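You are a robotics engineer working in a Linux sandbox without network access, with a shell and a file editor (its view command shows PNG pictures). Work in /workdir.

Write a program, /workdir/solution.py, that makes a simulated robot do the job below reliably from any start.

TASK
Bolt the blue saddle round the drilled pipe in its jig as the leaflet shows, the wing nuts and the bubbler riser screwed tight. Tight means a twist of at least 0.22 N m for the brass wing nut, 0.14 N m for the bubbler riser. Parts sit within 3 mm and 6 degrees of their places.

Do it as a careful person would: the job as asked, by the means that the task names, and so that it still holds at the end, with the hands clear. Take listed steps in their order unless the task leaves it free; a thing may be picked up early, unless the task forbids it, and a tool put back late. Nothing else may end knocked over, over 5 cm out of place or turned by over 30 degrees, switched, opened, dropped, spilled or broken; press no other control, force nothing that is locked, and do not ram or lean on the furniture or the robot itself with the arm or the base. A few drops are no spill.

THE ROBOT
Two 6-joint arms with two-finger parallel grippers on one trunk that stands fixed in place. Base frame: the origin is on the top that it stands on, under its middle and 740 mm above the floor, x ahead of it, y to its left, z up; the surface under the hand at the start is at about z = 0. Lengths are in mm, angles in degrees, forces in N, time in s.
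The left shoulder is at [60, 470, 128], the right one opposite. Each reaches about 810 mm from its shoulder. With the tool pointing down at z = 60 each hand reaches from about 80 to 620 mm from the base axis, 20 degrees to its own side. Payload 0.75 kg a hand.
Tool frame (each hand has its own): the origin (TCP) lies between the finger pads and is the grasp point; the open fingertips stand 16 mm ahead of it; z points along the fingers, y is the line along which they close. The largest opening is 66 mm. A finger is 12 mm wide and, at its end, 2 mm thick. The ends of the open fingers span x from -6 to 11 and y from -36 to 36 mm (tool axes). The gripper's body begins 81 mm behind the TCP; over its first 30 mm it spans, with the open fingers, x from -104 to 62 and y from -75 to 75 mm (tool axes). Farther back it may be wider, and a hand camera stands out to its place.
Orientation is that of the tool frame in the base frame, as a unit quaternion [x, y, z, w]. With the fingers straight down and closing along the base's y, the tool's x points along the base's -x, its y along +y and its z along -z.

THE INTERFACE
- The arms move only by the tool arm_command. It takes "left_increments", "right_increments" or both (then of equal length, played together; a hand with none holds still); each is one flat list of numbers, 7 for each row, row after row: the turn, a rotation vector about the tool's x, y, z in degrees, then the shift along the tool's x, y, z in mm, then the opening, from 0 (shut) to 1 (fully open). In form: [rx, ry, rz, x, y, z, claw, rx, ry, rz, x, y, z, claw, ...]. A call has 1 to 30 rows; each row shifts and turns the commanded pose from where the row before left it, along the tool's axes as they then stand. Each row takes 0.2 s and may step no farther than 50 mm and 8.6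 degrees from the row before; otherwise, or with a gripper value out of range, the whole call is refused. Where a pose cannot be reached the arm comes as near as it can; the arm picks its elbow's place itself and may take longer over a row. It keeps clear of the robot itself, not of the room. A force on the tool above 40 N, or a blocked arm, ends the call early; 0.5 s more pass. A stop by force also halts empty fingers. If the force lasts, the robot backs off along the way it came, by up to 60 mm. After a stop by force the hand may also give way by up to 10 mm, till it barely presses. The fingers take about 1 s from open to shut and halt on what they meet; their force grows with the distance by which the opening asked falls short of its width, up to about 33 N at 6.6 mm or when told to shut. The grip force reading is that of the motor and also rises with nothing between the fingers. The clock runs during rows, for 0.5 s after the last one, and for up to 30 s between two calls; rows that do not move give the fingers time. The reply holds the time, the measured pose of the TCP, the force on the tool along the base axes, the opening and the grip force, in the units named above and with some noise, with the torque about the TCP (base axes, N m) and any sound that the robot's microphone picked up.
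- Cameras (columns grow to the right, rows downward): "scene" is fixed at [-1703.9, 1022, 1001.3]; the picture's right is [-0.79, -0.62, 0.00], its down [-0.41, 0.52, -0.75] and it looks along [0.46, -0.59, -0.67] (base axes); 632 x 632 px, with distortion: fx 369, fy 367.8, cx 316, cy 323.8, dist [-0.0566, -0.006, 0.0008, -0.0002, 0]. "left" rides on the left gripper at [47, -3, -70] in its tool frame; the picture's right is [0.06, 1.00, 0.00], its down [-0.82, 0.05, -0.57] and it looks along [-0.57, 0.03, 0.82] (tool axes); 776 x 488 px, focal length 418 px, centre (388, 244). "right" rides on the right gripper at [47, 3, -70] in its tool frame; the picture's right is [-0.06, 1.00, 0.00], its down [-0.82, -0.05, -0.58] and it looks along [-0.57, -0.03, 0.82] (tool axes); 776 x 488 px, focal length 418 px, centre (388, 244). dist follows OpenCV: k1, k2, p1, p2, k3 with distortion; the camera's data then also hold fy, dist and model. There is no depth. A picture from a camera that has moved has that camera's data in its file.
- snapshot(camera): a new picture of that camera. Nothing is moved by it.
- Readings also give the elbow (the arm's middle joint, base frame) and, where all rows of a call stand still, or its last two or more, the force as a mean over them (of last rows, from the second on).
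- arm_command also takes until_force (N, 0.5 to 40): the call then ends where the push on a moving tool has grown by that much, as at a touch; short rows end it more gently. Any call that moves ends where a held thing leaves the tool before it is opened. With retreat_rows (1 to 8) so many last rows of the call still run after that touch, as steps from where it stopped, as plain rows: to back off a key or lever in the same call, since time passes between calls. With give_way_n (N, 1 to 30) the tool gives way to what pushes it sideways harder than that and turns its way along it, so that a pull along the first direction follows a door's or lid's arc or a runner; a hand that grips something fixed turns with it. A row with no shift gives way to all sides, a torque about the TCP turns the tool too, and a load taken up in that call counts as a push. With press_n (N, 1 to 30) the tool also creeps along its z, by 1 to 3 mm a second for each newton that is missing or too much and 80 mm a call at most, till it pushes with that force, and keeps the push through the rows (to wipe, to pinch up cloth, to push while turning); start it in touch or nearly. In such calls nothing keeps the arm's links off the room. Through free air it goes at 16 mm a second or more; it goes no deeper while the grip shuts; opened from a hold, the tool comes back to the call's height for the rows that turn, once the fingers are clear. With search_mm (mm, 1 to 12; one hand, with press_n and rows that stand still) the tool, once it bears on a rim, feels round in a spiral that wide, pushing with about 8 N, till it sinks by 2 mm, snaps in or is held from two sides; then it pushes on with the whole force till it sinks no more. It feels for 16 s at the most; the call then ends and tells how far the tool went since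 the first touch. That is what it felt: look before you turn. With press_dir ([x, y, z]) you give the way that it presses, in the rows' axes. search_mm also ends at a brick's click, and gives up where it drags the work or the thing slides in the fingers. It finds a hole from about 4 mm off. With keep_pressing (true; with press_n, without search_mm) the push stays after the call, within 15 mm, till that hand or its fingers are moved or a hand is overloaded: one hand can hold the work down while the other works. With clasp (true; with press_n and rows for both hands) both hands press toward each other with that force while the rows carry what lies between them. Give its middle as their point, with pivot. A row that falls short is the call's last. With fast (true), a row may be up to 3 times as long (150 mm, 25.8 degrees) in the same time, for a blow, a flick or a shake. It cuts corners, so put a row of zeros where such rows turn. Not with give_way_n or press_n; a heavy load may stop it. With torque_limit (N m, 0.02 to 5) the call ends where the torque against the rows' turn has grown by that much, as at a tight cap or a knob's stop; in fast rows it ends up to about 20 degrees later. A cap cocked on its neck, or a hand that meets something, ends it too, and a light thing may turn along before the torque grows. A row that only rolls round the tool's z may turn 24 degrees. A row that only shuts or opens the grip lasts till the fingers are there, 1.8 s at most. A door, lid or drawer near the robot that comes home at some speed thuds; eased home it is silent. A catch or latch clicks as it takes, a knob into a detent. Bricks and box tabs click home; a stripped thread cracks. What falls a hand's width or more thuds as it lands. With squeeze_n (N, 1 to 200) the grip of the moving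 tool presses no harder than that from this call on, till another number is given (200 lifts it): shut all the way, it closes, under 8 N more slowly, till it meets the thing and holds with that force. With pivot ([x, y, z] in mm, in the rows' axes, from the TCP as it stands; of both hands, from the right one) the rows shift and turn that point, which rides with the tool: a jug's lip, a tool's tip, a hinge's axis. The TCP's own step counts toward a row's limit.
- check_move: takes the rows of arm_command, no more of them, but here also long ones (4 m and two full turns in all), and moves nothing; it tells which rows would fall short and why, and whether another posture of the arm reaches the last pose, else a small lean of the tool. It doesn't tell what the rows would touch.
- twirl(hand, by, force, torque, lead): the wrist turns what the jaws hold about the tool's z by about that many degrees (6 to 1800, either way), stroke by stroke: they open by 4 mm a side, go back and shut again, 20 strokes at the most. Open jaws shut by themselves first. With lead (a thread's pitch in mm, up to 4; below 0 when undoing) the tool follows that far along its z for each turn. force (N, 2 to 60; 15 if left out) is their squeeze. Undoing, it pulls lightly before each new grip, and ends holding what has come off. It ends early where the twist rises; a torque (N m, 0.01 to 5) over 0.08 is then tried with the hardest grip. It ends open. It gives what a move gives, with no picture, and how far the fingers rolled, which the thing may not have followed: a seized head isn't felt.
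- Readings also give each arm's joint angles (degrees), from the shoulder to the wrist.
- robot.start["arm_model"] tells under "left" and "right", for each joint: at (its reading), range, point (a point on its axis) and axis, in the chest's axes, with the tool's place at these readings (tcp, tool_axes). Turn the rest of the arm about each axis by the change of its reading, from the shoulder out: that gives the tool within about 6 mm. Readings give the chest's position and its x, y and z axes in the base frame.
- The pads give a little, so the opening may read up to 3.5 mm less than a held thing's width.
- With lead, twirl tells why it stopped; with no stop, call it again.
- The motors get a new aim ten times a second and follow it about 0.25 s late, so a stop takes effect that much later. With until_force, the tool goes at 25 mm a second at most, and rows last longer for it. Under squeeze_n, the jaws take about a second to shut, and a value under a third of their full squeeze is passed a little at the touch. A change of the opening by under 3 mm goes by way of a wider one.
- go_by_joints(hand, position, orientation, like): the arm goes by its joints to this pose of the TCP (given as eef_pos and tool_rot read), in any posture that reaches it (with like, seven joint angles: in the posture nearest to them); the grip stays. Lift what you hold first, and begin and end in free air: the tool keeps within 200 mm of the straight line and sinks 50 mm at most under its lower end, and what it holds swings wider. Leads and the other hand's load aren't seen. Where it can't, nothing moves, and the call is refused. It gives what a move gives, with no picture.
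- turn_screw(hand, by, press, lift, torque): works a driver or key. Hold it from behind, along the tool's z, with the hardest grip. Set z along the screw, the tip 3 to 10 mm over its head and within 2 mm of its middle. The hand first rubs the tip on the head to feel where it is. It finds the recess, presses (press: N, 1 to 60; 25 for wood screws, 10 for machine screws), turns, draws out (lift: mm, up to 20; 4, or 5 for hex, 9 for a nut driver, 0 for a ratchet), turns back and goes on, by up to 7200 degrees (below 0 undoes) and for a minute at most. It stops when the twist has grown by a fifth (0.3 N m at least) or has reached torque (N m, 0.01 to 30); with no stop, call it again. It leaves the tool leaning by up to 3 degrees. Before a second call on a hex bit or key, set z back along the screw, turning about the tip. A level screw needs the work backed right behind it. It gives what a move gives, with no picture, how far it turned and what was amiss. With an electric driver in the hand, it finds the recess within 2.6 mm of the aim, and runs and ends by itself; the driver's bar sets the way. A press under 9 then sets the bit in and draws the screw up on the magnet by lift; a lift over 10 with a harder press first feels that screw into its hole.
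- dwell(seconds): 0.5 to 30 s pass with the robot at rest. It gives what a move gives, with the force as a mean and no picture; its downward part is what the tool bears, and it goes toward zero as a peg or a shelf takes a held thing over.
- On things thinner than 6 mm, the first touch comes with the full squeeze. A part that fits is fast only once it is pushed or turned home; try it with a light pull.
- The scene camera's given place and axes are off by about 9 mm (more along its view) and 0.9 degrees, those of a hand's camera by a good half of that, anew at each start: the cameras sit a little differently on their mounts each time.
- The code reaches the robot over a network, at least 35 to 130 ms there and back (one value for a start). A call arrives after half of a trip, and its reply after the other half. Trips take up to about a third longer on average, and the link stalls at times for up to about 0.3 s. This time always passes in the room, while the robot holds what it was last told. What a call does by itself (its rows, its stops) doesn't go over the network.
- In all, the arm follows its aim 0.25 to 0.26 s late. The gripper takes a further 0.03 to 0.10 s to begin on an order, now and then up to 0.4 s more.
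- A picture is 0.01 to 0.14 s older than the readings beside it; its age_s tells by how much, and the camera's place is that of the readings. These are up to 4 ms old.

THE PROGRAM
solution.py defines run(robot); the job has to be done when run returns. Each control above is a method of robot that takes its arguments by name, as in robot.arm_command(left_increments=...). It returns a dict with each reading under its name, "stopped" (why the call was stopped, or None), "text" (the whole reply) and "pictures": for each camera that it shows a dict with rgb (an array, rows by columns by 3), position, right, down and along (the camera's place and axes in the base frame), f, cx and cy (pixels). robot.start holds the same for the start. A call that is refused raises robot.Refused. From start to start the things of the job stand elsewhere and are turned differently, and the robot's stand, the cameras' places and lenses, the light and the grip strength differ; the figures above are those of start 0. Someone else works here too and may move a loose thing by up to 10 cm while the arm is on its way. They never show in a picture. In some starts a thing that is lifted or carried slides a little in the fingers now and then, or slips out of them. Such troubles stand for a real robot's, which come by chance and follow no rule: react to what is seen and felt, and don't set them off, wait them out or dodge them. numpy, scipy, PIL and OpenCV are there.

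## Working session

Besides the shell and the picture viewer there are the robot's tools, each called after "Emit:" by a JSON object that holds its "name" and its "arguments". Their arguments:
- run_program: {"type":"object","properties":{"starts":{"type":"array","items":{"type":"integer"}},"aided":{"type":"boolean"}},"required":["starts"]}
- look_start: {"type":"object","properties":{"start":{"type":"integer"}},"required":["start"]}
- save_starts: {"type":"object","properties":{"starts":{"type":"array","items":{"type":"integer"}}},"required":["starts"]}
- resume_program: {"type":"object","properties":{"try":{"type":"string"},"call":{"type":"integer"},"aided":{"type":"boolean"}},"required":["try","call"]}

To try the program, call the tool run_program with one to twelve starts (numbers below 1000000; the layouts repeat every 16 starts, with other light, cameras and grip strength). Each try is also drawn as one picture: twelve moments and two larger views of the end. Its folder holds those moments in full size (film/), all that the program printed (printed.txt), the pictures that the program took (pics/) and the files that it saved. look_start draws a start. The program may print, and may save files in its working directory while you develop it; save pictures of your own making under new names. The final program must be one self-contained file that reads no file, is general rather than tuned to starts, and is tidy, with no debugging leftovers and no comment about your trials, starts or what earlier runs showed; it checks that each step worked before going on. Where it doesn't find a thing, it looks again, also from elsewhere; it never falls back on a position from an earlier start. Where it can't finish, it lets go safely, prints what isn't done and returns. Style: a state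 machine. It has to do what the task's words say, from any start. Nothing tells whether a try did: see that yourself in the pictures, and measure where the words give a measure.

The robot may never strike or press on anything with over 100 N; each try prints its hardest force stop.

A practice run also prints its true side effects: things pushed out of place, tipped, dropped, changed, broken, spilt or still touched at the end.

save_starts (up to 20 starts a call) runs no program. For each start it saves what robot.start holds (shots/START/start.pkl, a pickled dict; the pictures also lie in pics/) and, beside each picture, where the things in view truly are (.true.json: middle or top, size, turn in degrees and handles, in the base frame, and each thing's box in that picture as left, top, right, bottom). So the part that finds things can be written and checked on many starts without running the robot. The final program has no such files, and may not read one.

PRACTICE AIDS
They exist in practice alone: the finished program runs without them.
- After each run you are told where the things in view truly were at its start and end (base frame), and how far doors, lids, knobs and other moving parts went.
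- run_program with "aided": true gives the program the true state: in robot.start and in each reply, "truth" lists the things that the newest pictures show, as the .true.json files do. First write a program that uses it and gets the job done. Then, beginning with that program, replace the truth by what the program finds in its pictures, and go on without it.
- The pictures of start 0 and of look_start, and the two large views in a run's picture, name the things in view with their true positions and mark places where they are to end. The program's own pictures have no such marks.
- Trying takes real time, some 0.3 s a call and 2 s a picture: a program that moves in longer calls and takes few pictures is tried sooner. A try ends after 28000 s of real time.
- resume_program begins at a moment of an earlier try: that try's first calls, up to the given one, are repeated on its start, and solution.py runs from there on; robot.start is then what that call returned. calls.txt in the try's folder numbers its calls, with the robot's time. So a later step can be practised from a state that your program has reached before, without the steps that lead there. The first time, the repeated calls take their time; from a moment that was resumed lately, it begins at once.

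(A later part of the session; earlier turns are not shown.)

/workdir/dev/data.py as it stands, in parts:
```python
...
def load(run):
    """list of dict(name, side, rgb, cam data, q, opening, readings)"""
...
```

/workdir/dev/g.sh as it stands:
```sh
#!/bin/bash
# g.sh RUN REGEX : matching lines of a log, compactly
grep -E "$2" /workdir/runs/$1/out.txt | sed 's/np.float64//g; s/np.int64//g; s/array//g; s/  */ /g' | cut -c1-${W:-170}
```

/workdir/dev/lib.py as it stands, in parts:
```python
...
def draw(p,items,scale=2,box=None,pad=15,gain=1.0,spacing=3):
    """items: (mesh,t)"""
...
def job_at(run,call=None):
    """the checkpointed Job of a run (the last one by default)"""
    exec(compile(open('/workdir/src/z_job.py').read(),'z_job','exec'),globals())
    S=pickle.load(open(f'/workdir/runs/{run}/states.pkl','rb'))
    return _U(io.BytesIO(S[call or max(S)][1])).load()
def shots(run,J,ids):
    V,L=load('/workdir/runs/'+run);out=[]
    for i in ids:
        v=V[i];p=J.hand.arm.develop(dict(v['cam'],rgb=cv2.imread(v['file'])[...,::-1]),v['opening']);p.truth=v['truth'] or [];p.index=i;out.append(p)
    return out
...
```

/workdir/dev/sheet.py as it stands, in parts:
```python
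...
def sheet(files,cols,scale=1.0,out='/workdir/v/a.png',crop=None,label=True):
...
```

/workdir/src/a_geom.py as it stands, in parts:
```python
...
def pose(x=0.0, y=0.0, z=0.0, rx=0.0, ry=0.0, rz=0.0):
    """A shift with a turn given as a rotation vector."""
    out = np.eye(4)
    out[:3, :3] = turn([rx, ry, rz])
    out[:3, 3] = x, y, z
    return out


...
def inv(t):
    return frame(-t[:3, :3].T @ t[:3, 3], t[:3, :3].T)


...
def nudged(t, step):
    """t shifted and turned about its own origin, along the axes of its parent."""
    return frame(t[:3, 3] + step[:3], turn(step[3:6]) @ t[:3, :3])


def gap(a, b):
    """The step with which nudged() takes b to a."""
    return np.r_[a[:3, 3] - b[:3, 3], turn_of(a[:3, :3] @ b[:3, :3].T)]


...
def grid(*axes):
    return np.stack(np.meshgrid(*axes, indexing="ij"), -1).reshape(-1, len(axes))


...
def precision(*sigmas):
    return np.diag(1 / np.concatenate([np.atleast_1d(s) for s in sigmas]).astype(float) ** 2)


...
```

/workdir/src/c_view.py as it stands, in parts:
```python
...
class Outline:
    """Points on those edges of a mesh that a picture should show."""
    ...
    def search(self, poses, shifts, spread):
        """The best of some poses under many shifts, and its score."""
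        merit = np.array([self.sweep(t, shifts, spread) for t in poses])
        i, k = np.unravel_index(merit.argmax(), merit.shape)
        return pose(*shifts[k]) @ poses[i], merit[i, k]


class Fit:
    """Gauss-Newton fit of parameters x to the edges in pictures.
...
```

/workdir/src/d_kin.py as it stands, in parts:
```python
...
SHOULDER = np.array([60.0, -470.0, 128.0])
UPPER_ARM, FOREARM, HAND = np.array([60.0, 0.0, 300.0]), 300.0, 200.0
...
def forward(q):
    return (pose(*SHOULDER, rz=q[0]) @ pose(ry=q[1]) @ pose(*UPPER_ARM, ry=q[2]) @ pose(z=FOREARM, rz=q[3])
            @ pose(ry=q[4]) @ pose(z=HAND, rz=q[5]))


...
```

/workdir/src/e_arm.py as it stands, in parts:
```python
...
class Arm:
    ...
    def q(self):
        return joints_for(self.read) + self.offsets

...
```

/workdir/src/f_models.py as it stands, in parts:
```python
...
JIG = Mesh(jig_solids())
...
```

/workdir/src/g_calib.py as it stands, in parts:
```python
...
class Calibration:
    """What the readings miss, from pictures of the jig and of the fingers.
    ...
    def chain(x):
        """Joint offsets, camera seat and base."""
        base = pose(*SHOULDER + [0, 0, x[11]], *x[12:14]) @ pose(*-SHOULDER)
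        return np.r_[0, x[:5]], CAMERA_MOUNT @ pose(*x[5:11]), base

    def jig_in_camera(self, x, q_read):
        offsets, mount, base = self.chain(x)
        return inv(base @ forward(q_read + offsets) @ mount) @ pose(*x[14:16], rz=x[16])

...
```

```bash
cd /workdir; W=190 dev/g.sh 026_start41 '.' | awk '/>> fetch bolt/{f=1} f' | grep -v '^>> choose' | head -120
```

```text
>> fetch bolt 71.1
 grip bolt 0.0 (([ 0., 0., 24.]), ([2.5, 0. , 9. ]), ((30), (0), (0), (0)))
 pick 16 True 0.44 0.46 [ 2.71 2.54 0.1 0.88 -0.13 1.03]
 pick 2 True 0.68 0.74 [ 1.49 1.05 -2.58 -0.35 0.04 -0.28]
 settled [-0.56 0.09 -0.28 -0.12 0.12 0.11]
 shut 6.2 33.1 [-0.05 0.49 -0.18 -0.17 -0.04 0.21]
 slid? 0.3 0.29 [ -3.34 0.52 6.79 -1.09 -24.77 -1.42]
 load 0.3 6.2 [-0.44 -1.29 0.01 2.27 -1.49 -0.87]
>> fit bolt 111.1
 slid? 0.28 0.42 [ -3.94 -2.04 6.15 3.44 -26.62 0.69]
 load 0.42 6.2 [ -3.94 -2.04 6.15 3.44 -26.62 0.69]
 slid? 0.38 0.34 [-12.6 -1.23 -7.85 1.2 -29.61 4.08]
 load 0.38 6.2 [ 0.37 -1.22 0.79 1.76 0.24 2.35]
 gate 5 (0, 0) 0 jig 0.43215007528988 [ 0.5 0.31 7.25 0.2 -0.08 0.24]
 at [-0.17 -0.23 2.26 -0.38 0.59 0.24] [-1.6, -1.4, 0.3]
 at [-0.26 -0.03 1.06 -0.38 0.59 0.24] [-3.5, -3.1, 5.1]
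 slid? 0.42 0.34 [-14.89 -1.39 -13.86 1.3 -38.72 4.7 ]
 load 0.42 6.2 [ 0.23 -0.89 0. 1.34 0.15 1.05]
>> check bolt 139.1
 seated bolt 0.46 0.46 [-0.18 -1.43 0.03 -2.06 1.08 -0.59] [39.82 -1.43 35.03 -2.06 1.08 -0.52] []
== choose bolt @ call 84 shot 27
>> fetch bolt 139.1
 grip bolt 1.3 (([ 0., 0., 24.]), ([2.5, 0. , 9. ]), ((0), (-12), (0), (0)))
 pick 16 True 0.46 0.49 [ 3.23 1.56 0.28 0.07 -0.01 2.87]
 pick 2 True 0.72 0.73 [ 1.48 1.4 0.23 0.47 -0.4 5.97]
 settled [ 0.02 -0.09 -0.18 0.16 -0. 0.14]
 shut 6.3 33.4 [ 0.12 -0.09 -0.18 0.16 -0. 0.14]
 slid? 0.19 0.48 [-17.31 -0.51 -1.49 0.19 -23.59 2.71]
 load 0.48 6.3 [-17.31 -0.51 -1.49 0.19 -23.59 2.71]
>> fit bolt 153.6
 slid? 0.12 0.32 [15.13 0.63 -0.16 -2.11 16.17 2.82]
 load 0.32 6.3 [15.13 0.63 -0.16 -2.11 16.17 2.82]
 slid? 0.27 0.37 [15.54 -0.25 -1.02 0.59 17.72 -2.07]
 load 0.37 6.3 [15.54 -0.25 -1.02 0.59 17.72 -2.07]
 gate 5 (0, 0) 0 jig 0.10839204734450174 [ 0.5 1.51 8.32 1.14 -0.22 -0.25]
 at [ 0.43 1.16 5.85 0.14 0.52 -0.2 ] [-3.7, -2.6, 21.4]
 at [ 2.49 2.24 0.32 -0.48 0.67 -0.2 ] [-3.7, -4.8, 18.6]
 slid? 0.21 0.48 [ 1.69 -0.4 -7.84 -1.27 -7.69 -3.02]
 load 0.48 6.3 [ 1.69 -0.4 -7.84 -1.27 -7.69 -3.02]
 load 0.51 6.3 [-0.39 -0.46 -0.58 0.62 -1.34 -2.04]
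 ! 136 stopped in row 2 (right hand): the force on the tool passed its limit at 40 N (the readings are from after the stop); the commanded pose is now the measured one ["right joints allow a
 gate 5 (0, 0) 0 jig 0.14146244827041668 [ 1.72 -0.28 9.56 -1.42 0.36 0.29]
 at [ 1.79 -0.37 9.49 -1.9 0.75 0.34] [-3.5, -5.4, 10.2]
 at [ 2.09 -0.42 9.71 -2.32 1.05 0.34] [-9.9, -13.8, 26.6]
 slid? 0.46 0.54 [ 4.02 -0.18 -3.51 0.25 2.51 -0.07]
 load 0.46 6.3 [ 0.16 -0.27 0.41 -0.94 1.08 -2.44]
 ! 151 stopped in row 2 (right hand): the force on the tool passed its limit at 40 N (the readings are from after the stop); the commanded pose is now the measured one ["right joints allow a
 gate 5 (0.8, 0) 0 jig 0.1501350992045139 [ 1.92 -0.58 9.44 -1.69 0.25 0.48]
 at [ 1.91 -0.64 9.35 -2.1 0.55 0.48] [-4.4, -6.6, 14.1]
 at [ 1.95 -0.68 9.25 -2.47 0.75 0.47] [-7.7, -11.8, 27.6]
 load 0.51 6.3 [ 0.09 -0.24 0.47 0.33 0.63 -0.88]
 gate 5 (-0.8, 0) 0 jig 0.11436777643606892 [ 2.13 -0.05 8.22 -1.19 -1.44 1.49]
 at [ 2.02 -0.51 8.17 -1.2 -0.41 0.46] [-6.2, -16.9, 31.4]
 ! 174 stopped in row 3 (right hand): the force on the tool passed its limit at 42 N (the readings are from after the stop); the commanded pose is now the measured one ["right joints allow a
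TROUBLE the arm was stopped
>> recover bolt 231.7
>> set_down bolt 234.1
 rest [ 76.75 -150.44 0. 0. -0. 52.69] 0.0
 load 0.53 6.3 [ 0. -0.12 0.25 0.27 0.04 0.25]
== choose bolt @ call 184 shot 37
>> review bolt 246.1
>> check bolt 246.1
 seated bolt 0.0 0.0 [ 0. 0. 0. -0. 0. -0.] [39.82 -1.43 35.03 -2.06 1.08 -0.52] []
 seated bolt 0.35 0.35 [ 2.98 2.2 1.82 2. -6.19 -0.38] [42.8 0.77 36.84 -0.02 -5.09 -1. ] []
== choose bolt @ call 191 shot 40
>> fetch bolt 252.9
>> find bolt 252.9
 hint bolt [ 75.89 -145.84 0.18 -0.07 -0.01 -4.89] 0 0.59 0.82
 found bolt []
 hint bolt [ -47.54 -210.43 28.97 -171.95 -6.82 -40.08] 154 0.44 0.53
 found bolt []
 hint bolt [ 76.99 -148.56 -1.42 -3.92 -2.5 43.49] 5 0.57 0.74
 found bolt []
 hint bolt [ 182.48 -614.94 7.44 41.18 99.97 -76.05] 97 0.35 0.45
 found bolt []
 hint bolt [ 369.84 -148.73 6.17 -92.03 46.29 48.44] 99 0.35 0.41
 found bolt []
TROUBLE no bolt is to be seen
>> recover bolt 364.4
== choose bolt @ call 275 shot 71
>> review bolt 368.2
>> check bolt 368.2
 seated bolt 0.29 0.29 [-1.58 0.59 -0.21 -0.63 -0.12 4.57] [41.21 1.36 36.63 -0.45 -5.22 3.6 ] []
 seated bolt 0.33 0.33 [-0.72 -0.92 1.51 -2.93 -0.47 0.35] [42.07 -0.15 38.36 -2.93 -5.59 -0.52] []
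TROUBLE the bolt sits badly
>> recover bolt 374.8
== choose bolt @ call 284 shot 74
>> review bolt 377.7
== choose bolt @ call 284 shot 74
>> fetch bolt 377.7
 grip bolt 0.1 (([ 0., 0., 24.]), ([2.5, 0. , 9. ]), ((45), (0), (0), (0)))
 pick 16 True 0.32 0.34 [ 0.3 -1.06 0.36 2.06 1.13 -1.95]
TROUBLE the bolt is not where it was
>> recover bolt 382.3
== choose bolt @ call 289 shot 75
>> review bolt 384.9
== choose bolt @ call 289 shot 75
>> fetch bolt 384.9
>> find bolt 384.9
 hint bolt [ 338.02 -190.62 45.24 -179.72 -4.15 4.81] 177 0.49 0.99
 found bolt []
 hint bolt [ 259.93 -191.22 47.78 -174.53 -2.1 2.72] 174 0.56 0.78
 found bolt [(([ 256.91, -190.91, 45.23, 178.94, 3.65, -8.86]), 174, (0.53))]
 hint bolt [ 348.19 -327.64 22.13 -66.87 32.24 55.56] 71 0.52 0.63
 found bolt [(([ 256.91, -190.91, 45.23, 178.94, 3.65, -8.86]), 174, (0.53))]
 hint bolt [ 370.47 -149.28 8.5 -90.73 45.78 49.7 ] 97 0.44 0.4
 found bolt [(([ 256.91, -190.91, 45.23, 178.94, 3.65, -8.86]), 174, (0.53)), (([ 369.69, -150.07, 6.3 , -88.74, 46.99, 50.67]), 96, (0.58))]
>> fetch bolt 450.4
 grip bolt inf None
 grip bolt inf None
TROUBLE the bolt can't be gripped where it lies
>> recover bolt 450.4
== choose bolt @ call 336 shot 90
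>> review bolt 459.7
== choose bolt @ call 336 shot 90
>> fetch bolt 459.7
>> find bolt 459.7
 hint bolt [ 234.24 -206.61 7.13 -79.5 58.77 36.32] 97 0.44 0.71
 found bolt [(([ 256.2 , -191.61, 42.77, -156.24, -82.57, -30.09]), 161, (0.51))]
 hint bolt [ 244.29 -207.12 22.89 -78.58 58.35 35.28] 96 0.43 0.72
```

```bash
cd /workdir/dev; cat > t76.py <<'EOF'
from lib import *
import lib,sys
for run in sys.argv[1:]:
    S=pickle.load(open(f'/workdir/runs/{run}/states.pkl','rb'));J=job_at(run,min(S));C=J.hand.calibration
    chi=[round(float(m@k@m)) for q,seen,k in C.sightings for m in [gap(C.jig_in_camera(C.x,q),seen)]]
    print(run,C.x,C.mean[5:8],len(chi),chi)
    J=job_at(run);print('    end',J.hand.calibration.x,len(J.hand.calibration.sightings))
EOF
python3 t76.py 026_start41 024_start25 026_start53 026_start16 026_start18 026_start20 026_start42 025_start26 025_start28 025_start30 025_start31
```

```text
026_start41 [  -0.1    -0.35   -0.55    1.45    2.11   -1.5    -0.75    2.72    0.62    0.59    0.19    6.17    0.07   -0.14  296.78 -189.83   -0.13] [-1.5  -1.24  3.81] 15 [12, 12, 5, 5, 5, 1, 2, 1, 1, 5, 4, 8, 10, 53, 28]
    end [  -0.41    0.57   -0.6     0.78    2.78    0.13   -1.9     0.19    0.31    0.69   -0.45    7.78   -0.      0.07  296.56 -190.71   -0.19] 73
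024_start25 [  -0.68    0.64   -0.68    0.9     1.15    0.8     1.7    -0.56    0.05    0.02    0.08    0.22   -0.01    0.39  295.29 -193.17   -0.63] [ 1.01  1.7  -0.47] 17 [41, 40, 8, 7, 10, 18, 16, 10, 2, 15, 5, 2, 7, 4, 10, 8, 2]
    end [  -0.46    0.47   -0.62    0.94    0.91    0.99    2.06   -0.54    0.12   -0.03    0.01    0.78   -0.03    0.38  295.29 -192.42   -0.42] 62
026_start53 [  -0.2     0.36   -1.71   -0.19    0.72   -1.08    0.43   13.97   -0.14   -0.09   -0.02    0.46   -0.06    0.11  301.12 -194.9    -0.54] [-1.11  0.48 13.92] 17 [8, 9, 8, 4, 3, 4, 6, 5, 2, 6, 1, 5, 6, 1, 4, 2, 3]
    end [  -0.06    0.19   -1.71   -0.12    0.73   -1.      0.29   14.25   -0.14   -0.09   -0.04    0.98   -0.1     0.12  301.45 -194.54   -0.57] 46
026_start16 [  -0.21   -0.01    2.04    0.12    0.09    0.42    1.1   -14.7    -0.19   -0.6    -0.43    1.33    0.09    0.21  296.93 -184.27    0.66] [ -0.82   1.82 -12.65] 17 [2, 2, 1, 2, 2, 2, 1, 1, 0, 1, 3, 2, 7, 2, 7, 2, 2]
    end [  -0.41    0.1     2.04    0.09    0.11    0.4     1.43  -15.46   -0.2    -0.6    -0.43    1.19   -0.03    0.44  296.45 -184.77    0.61] 81
026_start18 [  -0.42    0.28    3.04   -0.8    -1.36   -1.63   -1.57   -6.88   -0.71    0.07    0.03    1.5    -0.01    0.28  295.36 -183.26    0.93] [-1.49 -0.51 -6.56] 17 [1, 1, 1, 3, 5, 1, 1, 0, 0, 3, 1, 2, 3, 3, 2, 1, 2]
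    end [  -0.41    0.28    3.02   -0.8    -1.36   -1.66   -1.63   -6.91   -0.72    0.07    0.04    2.02   -0.02    0.42  295.17 -183.34    0.89] 26
026_start20 [  -0.1    -0.22   -2.08    1.14    1.3    -5.08    2.1    -4.79    0.25   -0.03    0.      0.07   -0.26    0.16  300.86 -195.05   -0.54] [-5.14  1.67 -5.04] 17 [1, 1, 2, 1, 2, 1, 1, 1, 1, 2, 1, 2, 1, 1, 2, 2, 1]
    end [   0.     -0.3    -2.12    1.18    1.31   -5.17    2.16   -4.87    0.25   -0.02    0.03    0.09   -0.24    0.22  301.01 -195.15   -0.62] 64
026_start42 [  -0.21   -0.14    2.97   -1.47    2.4    -1.3    -2.81    6.3     0.16    0.05    0.05    0.39    0.      0.16  303.29 -282.37    0.84] [-1.33 -3.05  6.14] 18 [0, 0, 2, 1, 2, 2, 0, 2, 1, 1, 0, 1, 2, 3, 1, 2, 2, 4]
    end [  -0.29   -0.14    2.94   -1.43    2.35   -1.32   -2.87    6.38    0.13    0.03    0.05    0.32   -0.05    0.29  303.05 -282.76    0.85] 74
025_start26 [  -0.22   -0.12    2.94   -1.45    2.07    1.75    0.85    3.36   -0.41   -0.06   -0.01    0.3     0.06    0.18  303.45 -283.98    0.82] [1.66 1.29 3.22] 18 [0, 0, 4, 2, 4, 1, 2, 1, 1, 2, 3, 3, 4, 2, 1, 4, 3, 5]
    end [  -0.09   -0.25    2.93   -1.41    2.1     1.86    0.66    3.45   -0.43   -0.06   -0.04    0.95    0.03    0.3   303.65 -283.84    0.81] 75
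025_start28 [  -0.17   -0.69   -2.66   -1.21   -0.17   -3.85   -4.89    3.17   -0.37    0.02    0.02   -0.14   -0.33    0.47  259.37 -244.6    -0.79] [-3.79 -4.33  2.95] 17 [0, 1, 0, 1, 2, 4, 1, 1, 1, 1, 0, 2, 2, 2, 2, 1, 1]
    end [  -0.31   -0.64   -2.67   -1.19   -0.15   -3.81   -4.96    3.29   -0.37    0.01    0.01    0.26   -0.39    0.72  258.89 -244.97   -0.86] 83
025_start30 [  -0.67    0.19    2.88   -2.7     3.05   -3.34    1.29   -4.41    0.32   -0.06    0.03   -0.38   -0.14    0.38  304.66 -183.59    0.96] [-3.39  0.54 -4.49] 17 [1, 1, 6, 1, 2, 2, 1, 1, 0, 0, 2, 0, 1, 1, 5, 1, 1]
    end [  -0.54   -0.03    2.85   -2.56    3.1    -3.25    1.24   -4.65    0.29   -0.06    0.     -0.05   -0.18    0.52  304.79 -183.54    0.91] 79
025_start31 [  -0.07   -0.09    2.29    0.86    0.35    7.65   -7.     -0.91    0.15   -0.28   -0.25   -0.07    0.11    0.02  294.16 -185.9     0.75] [ 7.01 -7.18 -0.85] 17 [1, 1, 1, 2, 1, 1, 2, 0, 1, 4, 2, 3, 3, 2, 1, 1, 2]
    end [  -0.16   -0.06    2.29    0.85    0.41    7.73   -6.88   -1.04    0.16   -0.28   -0.27    0.69   -0.      0.26  293.72 -186.17    0.69] 74
```

```bash
cd /workdir/dev; cat > t77.py <<'EOF'
from lib import *
import lib,sys
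run=sys.argv[1];ids=eval(sys.argv[2])
S=pickle.load(open(f'/workdir/runs/{run}/states.pkl','rb'));J=job_at(run,min(S));C=J.hand.calibration
P=shots(run,J,ids)
sheet([cv2.resize(draw(p,[(JIG,p.view@C.jig)],2,spacing=4),(776,488),interpolation=cv2.INTER_AREA) for p in P],2,1)
EOF
python3 t77.py 026_start41 '[0,9,13,15,17,19]'; grep -n "== choose" ../runs/026_start41/out.txt | head -1; W=200 ./g.sh 026_start41 '.' | head -18
```

```text
17:== choose bolt @ call 49 shot 20
>> park_left None 0.0
>> survey None 0.0
[ -0.1 -0.35 -0.55 1.45 2.11 -1.5 -0.75 2.72 0.62 0.59 0.19 6.17 0.07 -0.14 296.78 -189.83 -0.13] [(([527., -88., 0., 0., 0., 0.]), (2.3700524184252614)), (([ 358. , -832. , 0. , 0. , 0. , -1.5]), (0.
 hole 0.52 [0. 0. 0. 0. 0. 0.]
 found pipe [(([ 434.83, -463.72, 12.59, 0. , 0. , 100.99]), (0.77))]
 found saddle outlet [(([ 73.19, -313.28, 0.36, -0.17, -0.31, 12.18]), (0.65))]
 found lower saddle half [(([171.88, -67.24, -0.97, 0.58, 0.51, 17.56]), (0.65))]
 found washer board [(([355.51, 76.35, 0.99, 0.18, 0.25, -75.43]), (0.62))]
 found bubbler riser []
 found grommet [(([101.19, 32.9 , 0.36, -0.01, -0.03, 0.99]), (0.64))]
 found wing nut [(([ 318.73, -479.3 , -1.17, 0.05, -0.07, 58.41]), (0.7)), (([ 198.78, -427.51, -1.76, 0.08, -0.01, -9.27]), (0.68))]
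 found bolt [(([408.05, -88.23, 2.93, 0.3 , -0.28, 19.63]), (0.58)), (([482.8 , -45.08, 0.93, 0.1 , -0.03, 45.48]), (0.5))]
 found washer [(([302.57, 63.39, 16.49, 0.01, -0.02, 0.6 ]), (0.72)), (([ 131.64, -622.63, 15.83, 0. , -0.01, -0.21]), (0.45))]
 found pipe rest []
 found bubbler riser [(([524.83, 107.14, 8.43, -44.02, 62.95, -0.23]), (0.5))]
>> choose None 71.1
== choose bolt @ call 49 shot 20
>> fetch bolt 71.1
```

View /workdir/v/a.png

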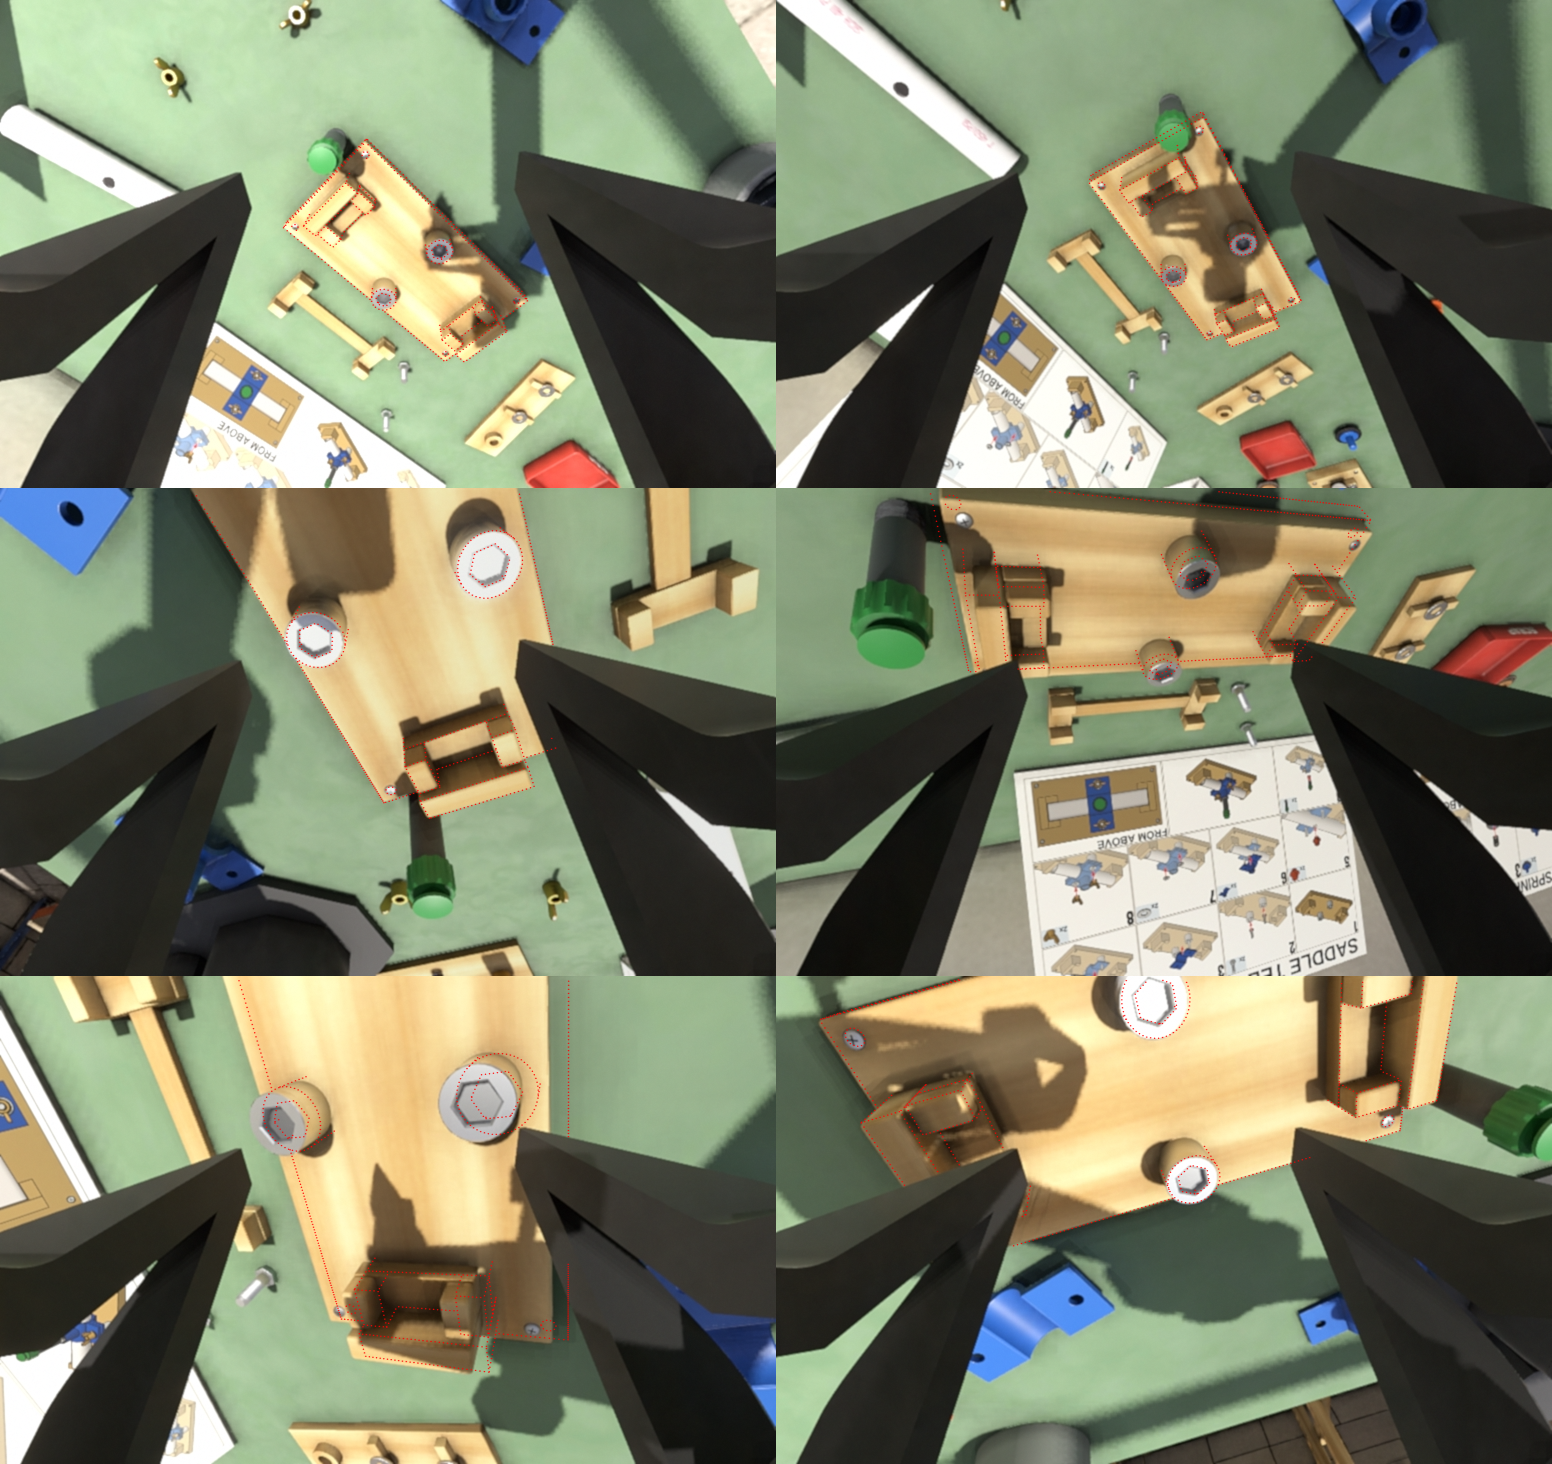

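```bash
cd /workdir/dev; cat > t78.py <<'EOF'
from lib import *
import lib,sys
"""free jig sightings for the first n pictures"""
for run in sys.argv[2:]:
    n=int(sys.argv[1])
    S=pickle.load(open(f'/workdir/runs/{run}/states.pkl','rb'));J=job_at(run,min(S));C=J.hand.calibration
    out=[]
    for p in shots(run,J,range(n)):
        e=p.view@C.jig;o=Outline(p,JIG,e,spacing=8)
        if len(o.points)<40: continue
        poses=[nudged(e,[0,0,dz,0,0,a]) for a in np.linspace(-3,3,5) for dz in (-8,-4,0,4,8)]
        s=gap(o.search(poses,grid(*[np.linspace(-14,14,29)]*2,[0]),4)[0],e)
        f=Fit(lambda x:[(p,JIG,nudged(e,x),True)],s,s,precision(20,20,20,5,5,5),(6,5,4,3,2,1.5,1,1,1))
        known=np.linalg.inv(np.linalg.inv(0.15*f.information+1e-6*np.eye(6))+C.READING_NOISE)
        print(run,p.index,p.q_read.round(),len(o.points),round(f.support.get(0,0),2),f.x)
        if f.support.get(0,0)>.55: out.append((p.index,p.q_read,nudged(e,f.x),known))
    pickle.dump((out,C.x,C.mean,C.information),open(f'/workdir/v/sight_{run}.pkl','wb'))
EOF
python3 t78.py 24 026_start41 024_start25
```

```text
026_start41 0 [ 50. -23.  93.  -0. 118.  -0.] 268 0.82 [-0.23 -0.97 -0.81 -0.19  0.13  0.03]
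026_start41 1 [ 80. -26. 100.   0. 106.   0.] 241 0.82 [-0.21 -0.18  1.45  0.02  0.1  -0.11]
026_start41 2 [ 78.  -1.  76.  -0. 106.  -1.] 205 0.9 [-0.76 -0.4   1.94  0.17 -0.13 -0.1 ]
026_start41 4 [ 38.   7.  65.  -0. 108.   0.] 152 0.86 [ 0.49  0.01  1.33 -0.08  0.84  0.39]
026_start41 5 [ 40.   6.  66.   0. 108. -90.] 267 0.86 [ 0.12 -0.19  0.19  0.25  0.22  0.04]
026_start41 6 [ 10.   7.  65.  -0. 108. -91.] 233 0.79 [ 0.52 -0.17  1.74 -0.23  0.19  0.03]
026_start41 7 [-20.  -6.  81.   0. 105. -91.] 151 0.7 [ 2.99  2.61  9.12 -0.87  0.74  0.15]
026_start41 8 [-30. -28. 101.   0. 107. -91.] 219 0.71 [ 0.27  0.78  1.76 -0.49  0.21 -0.01]
026_start41 9 [ 25. -28. 101.   0. 107. -41.] 272 0.8 [-0.2   0.72  0.83 -0.12  0.23  0.12]
026_start41 12 [ 50.   7.  66.   0. 108. 160.] 166 0.89 [ 0.49  0.39 -0.2   0.49  0.53  0.34]
026_start41 13 [ 51.   6. 100.   1.  74. 159.] 277 0.82 [-0.4   0.07  0.01  0.32  0.44  0.21]
026_start41 14 [ 60.  22.  77.  -7.  96. 119.] 287 0.86 [-1.7   2.9   2.59  0.16  0.32  0.43]
026_start41 15 [ 67. -39. 139. -13.  53.  57.] 370 0.74 [ 2.7   5.04  4.47 -0.11  0.49  0.27]
026_start41 16 [49. 15. 82.  1. 97.  2.] 274 0.85 [-1.35  0.01 -0.21  0.16  0.17  0.19]
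026_start41 17 [ 65.   3. 113. -22.  65.  -9.] 346 0.73 [-6.08  1.98  2.28  0.09 -0.22  0.18]
026_start41 18 [ 33.  -3. 110.  16.  70. -84.] 282 0.89 [-2.94  3.91  2.14  0.11  0.29 -0.08]
026_start41 19 [  52.   15.   88.   -4.   85. -120.] 373 0.73 [-0.73  0.38 -0.45  0.5   0.21  0.07]
026_start41 20 [48. 36. 66.  1. 77. -4.] 69 0.84 [ -6.22  10.69 -14.45   3.6   -1.01  -1.32]
026_start41 21 [47. 37. 71.  1. 71. -6.] 50 0.77 [ -7.14  12.1  -15.58   4.46  -1.66  -1.86]
026_start41 23 [ 45.  12. 101.   0.  67.  13.] 259 0.63 [-1.01  3.29  3.19  0.12  1.16  0.36]
024_start25 0 [ 50. -23.  94.  -0. 118.   0.] 272 0.8 [ 0.76 -1.52 -0.15 -0.13  0.29 -0.3 ]
024_start25 1 [ 80. -26.  99.   0. 107.  -0.] 237 0.81 [-0.6   0.19  1.59 -0.36  0.23 -0.03]
024_start25 2 [ 78.  -1.  76.  -0. 106.  -0.] 192 0.9 [-0.91 -0.19  2.46 -0.6  -0.07  0.04]
024_start25 4 [ 38.   6.  66.  -0. 107.  -0.] 151 0.9 [-0.33 -0.79 -0.   -0.04  0.11  0.17]
024_start25 5 [ 40.   7.  65.  -0. 108. -90.] 261 0.88 [ 1.02  0.02  0.5  -0.18  0.44 -0.03]
024_start25 6 [ 10.   7.  65.  -0. 108. -91.] 212 0.85 [-1.26 -0.01  1.35 -0.29  0.14  0.27]
024_start25 7 [-20.  -6.  81.  -0. 104. -90.] 138 0.78 [ 0.42  2.33  6.93 -0.75  0.19  0.23]
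024_start25 8 [-30. -27. 100.   0. 107. -90.] 225 0.74 [ 0.65  0.78  1.66 -0.38 -0.02  0.13]
024_start25 9 [ 25. -28. 101.  -0. 107. -41.] 277 0.81 [-0.71  1.09  2.65 -0.25  0.04  0.  ]
024_start25 12 [ 51.   6.  66.   0. 108. 160.] 166 0.9 [-0.2  -0.47 -0.46 -0.1   0.14  0.11]
024_start25 13 [ 50.   5.  98.   1.  75. 159.] 270 0.85 [-0.02  0.06 -0.06 -0.27  0.16  0.09]
024_start25 14 [ 60.  22.  76.  -7.  98. 120.] 265 0.87 [ 0.22  0.39  0.14 -0.32  0.11  0.16]
024_start25 15 [ 67. -40. 136. -14.  57.  57.] 329 0.79 [-0.22 -0.15  0.96 -0.31  0.28  0.35]
024_start25 16 [48. 15. 81.  1. 98.  2.] 254 0.9 [-0.04  0.24  0.04  0.03 -0.11  0.08]
024_start25 17 [ 66.   2. 111. -22.  67.  -7.] 360 0.8 [ 0.04  0.18  0.15 -0.46 -0.3   0.05]
024_start25 18 [ 33.  -4. 109.  15.  71. -83.] 279 0.9 [ 0.32 -0.49  0.57 -0.25  0.21  0.24]
024_start25 19 [  52.   14.   88.   -4.   86. -119.] 359 0.76 [-0.03  0.13 -0.25 -0.1   0.3   0.05]
024_start25 20 [48. 36. 65.  1. 78. -5.] 58 0.84 [ -1.56   6.75 -13.31   2.53  -1.24  -0.81]
024_start25 21 [47. 37. 68.  1. 73. -4.] 43 0.72 [ -3.17   7.18 -12.74   3.31  -1.05  -1.51]
024_start25 22 [48. 37. 66.  1. 76. -4.] 51 0.77 [ -2.13   4.82 -10.09   1.75  -0.49  -0.91]
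024_start25 23 [ 45.  11. 101.   1.  67.  14.] 244 0.69 [ 0.86 -0.51  1.67 -0.14  0.88  0.25]
```

```bash
cd /workdir/dev; python3 t78.py 20 026_start53 025_start30 025_start28 026_start42 >/dev/null; cat > t79.py <<'EOF'
from lib import *
import lib,sys
from scipy.optimize import least_squares
C=Calibration.__new__(Calibration)
def fwd(q,L):
    return (pose(*SHOULDER, rz=q[0]) @ pose(ry=q[1]) @ pose(*(UPPER_ARM+L[:3]), ry=q[2]) @ pose(L[3],L[4],FOREARM+L[5], rz=q[3])
            @ pose(ry=q[4]) @ pose(z=HAND, rz=q[5]))
def model(x,q,mode):
    off,mount,base=C.chain(x);e=x[17:];qq=q+off;L=np.zeros(6)
    if 'gain' in mode: qq=qq+e[:6]*(q-[45,0,90,0,90,0])/100
    if 'sag' in mode:
        a2=np.radians(q[1]+11.3);a3=np.radians(q[1]+q[2]);t=forward(q)
        r4=(t[:2,2]@[np.cos(np.radians(q[0])),np.sin(np.radians(q[0]))])
        qq=qq+[0,e[6]*np.sin(a2)+e[7]*(np.sin(a3)-1),e[8]*(np.sin(a3)-1)+e[9]*r4,0,e[10]*r4,0]
    if 'len' in mode: L=e[11:17]
    return inv(base@fwd(qq,L)@mount)@pose(*x[14:16],rz=x[16])
for run in sys.argv[1:]:
    S,x0,mean,info=pickle.load(open(f'/workdir/v/sight_{run}.pkl','rb'));S=[s for s in S if s[0]<20]
    Li=np.linalg.cholesky(info).T
    for mode in ('','gain','sag','len'):
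        def res(x,split=False):
            r=[np.linalg.cholesky(k).T@gap(model(x,q,mode),seen) for i,q,seen,k in S]
            return r if split else np.concatenate(r+[Li@(x[:17]-mean),x[17:28]/2,x[28:]/3])
        f=least_squares(res,np.r_[x0,np.zeros(17)])
        print(run,mode.ljust(4),round(2*f.cost),[round(r@r) for r in res(f.x,True)],f.x[:17].round(1),f.x[17:][np.abs(f.x[17:])>1e-3].round(1))
EOF
python3 t79.py 026_start41 024_start25 026_start53 025_start30 025_start28 026_start42 | sed 's/  */ /g'
```

```text
026_start41 866 [2, 5, 7, 4, 2, 1, 2, 4, 2, 7, 28, 45, 64, 36, 87, 17, 4] [ -0.5 0.7 -0.6 0.7 2.9 -0.3 -0.1 -3. 0.2 0.8 -0.4 3.5 -0. 0. 296.9 -191.3 -0.2] []
026_start41 gain 518 [8, 2, 9, 12, 1, 2, 2, 3, 3, 18, 11, 50, 13, 11, 68, 21, 12] [ -0.1 -0.6 -0.7 1.8 2.6 -0.4 -0.9 -0.2 0.4 0.7 -0.3 1.8 0.2 -0.2 297.6 -190.4 -0.2] [ 0.2 0.6 0.7 -2.7 -0.6 -0.1]
026_start41 sag 629 [4, 6, 22, 2, 4, 11, 5, 8, 7, 4, 32, 15, 9, 3, 82, 39, 6] [ 0.3 0.1 -0.7 0.8 2.8 -0.3 -0.9 -1.2 0.3 0.7 -0.4 6.5 0.2 -0.1 298.7 -189.6 -0.3] [-0.2 0.2 -1.7 0.4 0.5]
026_start41 len 582 [22, 15, 17, 23, 3, 7, 4, 9, 11, 7, 26, 28, 14, 8, 42, 17, 5] [ -0.1 1.2 -0.7 0.1 2.7 -0.3 -1.1 -0.9 0.3 0.7 -0.3 3.3 0.2 -0. 298.5 -188.3 -0.1] [-0.2 0.4 4.2 -3.5 0.4 2.8]
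024_start25 218 [52, 8, 8, 15, 21, 21, 12, 3, 20, 8, 4, 7, 10, 2, 11, 9, 6] [ -0.6 0.6 -0.7 0.9 1.1 0.8 1.8 -0.5 0.1 0. 0.1 0.4 0. 0.3 295.4 -193.1 -0.6] []
024_start25 gain 201 [45, 3, 7, 8, 17, 22, 7, 9, 24, 9, 3, 5, 11, 3, 12, 8, 5] [ -0.5 0.4 -0.7 0.9 1.2 0.8 1.8 -0.4 0.1 0. 0.1 1. -0.1 0.4 296.1 -192.3 -0.7] [-0.4 -0.1 0.1 -0.1 0.1 0. ]
024_start25 sag 212 [44, 8, 7, 15, 20, 21, 10, 2, 23, 10, 3, 6, 13, 1, 11, 10, 5] [ -0.8 0.7 -0.7 0.9 1.1 0.9 1.8 -0.6 0.1 0. 0.1 0.3 -0. 0.4 295.2 -193.3 -0.6] [ 0.1 -1. 1. -0.1 0.1]
024_start25 len 213 [51, 7, 8, 14, 21, 19, 11, 4, 19, 9, 3, 9, 8, 3, 10, 10, 5] [ -0.4 0.6 -0.6 0.7 1.2 0.9 1.8 -0.4 0.1 0. 0.1 0.4 -0. 0.3 295.9 -193.2 -0.7] [-0.7 -0.4 0.3 -1. -0.4 0.1]
026_start53 93 [13, 6, 3, 5, 6, 9, 6, 3, 11, 1, 5, 5, 3, 1, 7, 2, 4] [ -0.1 0.3 -1.7 -0.2 0.7 -1. 0.5 14.2 -0.1 -0.1 -0. 0.8 -0. 0.1 301.1 -194.8 -0.6] []
026_start53 gain 87 [9, 4, 3, 5, 6, 9, 4, 4, 14, 1, 5, 4, 4, 1, 7, 2, 4] [ -0.1 0.2 -1.7 -0.1 0.8 -1.1 0.5 14.3 -0.1 -0.1 -0. 0.8 -0. 0.2 301.4 -194.6 -0.6] [-0.2 -0.1 -0. -0.2 -0.1]
026_start53 sag 89 [10, 6, 2, 5, 5, 9, 5, 2, 13, 1, 5, 4, 5, 2, 6, 3, 3] [ -0.2 0.4 -1.7 -0.2 0.7 -1. 0.5 14.2 -0.1 -0.1 -0. 0.8 -0. 0.2 301. -195. -0.6] [ 0. -0. 0.4 -0.1 0.2]
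026_start53 len 91 [13, 7, 3, 5, 5, 8, 5, 3, 9, 1, 4, 5, 3, 1, 7, 3, 4] [ -0.1 0.2 -1.7 -0.1 0.8 -1. 0.6 14.2 -0.1 -0.1 -0. 0.9 -0. 0.1 301.5 -194.9 -0.6] [-0.2 -0.3 0. 0.3 -0.3 0.3]
025_start30 46 [1, 6, 2, 3, 1, 1, 1, 1, 0, 3, 0, 2, 10, 2, 5, 1, 1] [ -0.7 0.3 2.9 -2.7 3.1 -3.4 1.3 -4.5 0.3 -0.1 0. -0.2 -0.2 0.4 304.7 -183.8 0.9] []
025_start30 gain 37 [2, 4, 3, 2, 1, 1, 1, 0, 1, 2, 0, 1, 6, 2, 4, 1, 1] [ -0.4 0.1 2.9 -2.8 3.1 -3.4 1.2 -4.5 0.3 -0.1 0. 0.4 -0.1 0.4 305.3 -183.2 0.9] [-0.1 -0.4 0. 0. 0.1 -0. ]
025_start30 sag 37 [1, 5, 3, 2, 1, 1, 1, 0, 1, 2, 0, 1, 6, 1, 3, 1, 1] [ -0.4 0.1 2.9 -2.7 3.1 -3.3 1.2 -4.4 0.3 -0.1 0. 0.2 -0.1 0.3 305.1 -183.3 0.9] [-0.2 0.9 -0.4 0.1 -0.1]
025_start30 len 35 [1, 4, 1, 2, 1, 1, 1, 1, 1, 2, 0, 1, 4, 1, 4, 3, 1] [ -0.5 0.4 2.8 -3. 3. -3.4 1.1 -4.2 0.3 -0.1 0. -0.4 -0.1 0.4 304.8 -183.2 1. ] [-0.6 0.2 0.7 -1.5 0.2 0.4]
025_start28 47 [1, 1, 1, 2, 5, 1, 2, 1, 1, 2, 3, 2, 8, 5, 2, 1, 2] [ -0.2 -0.6 -2.7 -1.2 -0.1 -3.9 -5. 3.4 -0.3 0. 0. 0.4 -0.3 0.5 259.3 -244.9 -0.8] []
025_start28 gain 39 [1, 1, 0, 2, 4, 2, 2, 1, 1, 1, 3, 3, 3, 5, 2, 2, 1] [ -0.3 -0.5 -2.7 -1.3 -0.2 -3.9 -4.9 3.3 -0.3 0. 0. 0.2 -0.3 0.5 258.8 -245.2 -0.8] [ 0.2 0.1 0. 0. 0.1 -0. ]
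025_start28 sag 42 [1, 1, 1, 2, 5, 1, 2, 1, 1, 1, 3, 4, 4, 5, 2, 1, 2] [ -0.2 -0.7 -2.7 -1.2 -0.2 -3.9 -4.9 3.2 -0.4 0. 0. -0.1 -0.3 0.5 259.3 -244.8 -0.8] [-0.1 0.3 -0.5 0. -0.2]
025_start28 len 36 [1, 1, 0, 4, 3, 2, 2, 1, 1, 1, 3, 3, 2, 4, 1, 2, 1] [ -0.3 -0.5 -2.6 -1.2 -0.1 -3.8 -4.8 3.3 -0.3 0. 0. 0.7 -0.3 0.5 259.6 -244.7 -0.8] [ 0.1 -0.2 -0.4 0.1 -0.2 0.7]
026_start42 48 [0, 2, 2, 2, 2, 1, 3, 1, 2, 1, 2, 2, 4, 5, 4, 2, 1, 6] [ -0.2 -0.1 3. -1.5 2.4 -1.3 -2.7 6.2 0.2 0. 0.1 0.6 -0. 0.2 303. -282.6 0.8] []
026_start42 gain 45 [0, 2, 3, 1, 2, 0, 3, 1, 3, 1, 2, 2, 3, 5, 4, 2, 1, 6] [ -0.2 -0.2 3. -1.4 2.4 -1.3 -2.8 6.4 0.2 0.1 0.1 0.5 -0. 0.2 303.2 -282.5 0.8] [-0. -0. 0.1 -0.1 -0. -0. ]
026_start42 sag 46 [0, 2, 3, 2, 2, 1, 2, 1, 3, 1, 2, 2, 3, 4, 4, 2, 2, 6] [ -0.1 -0.2 3. -1.5 2.4 -1.3 -2.8 6.4 0.2 0. 0.1 0.8 0. 0.2 303.2 -282.5 0.8] [-0.1 0.6 -0.4 0.1 -0.1]
026_start42 len 38 [0, 1, 2, 1, 1, 1, 2, 1, 3, 0, 1, 3, 2, 3, 4, 2, 1, 5] [ -0.2 -0.3 2.9 -1.2 2.4 -1.3 -2.7 6.4 0.2 0.1 0.1 0.7 0.1 0.2 303.2 -282. 0.8] [0.1 0.3 0.2 1.3 0.3 1. ]
```

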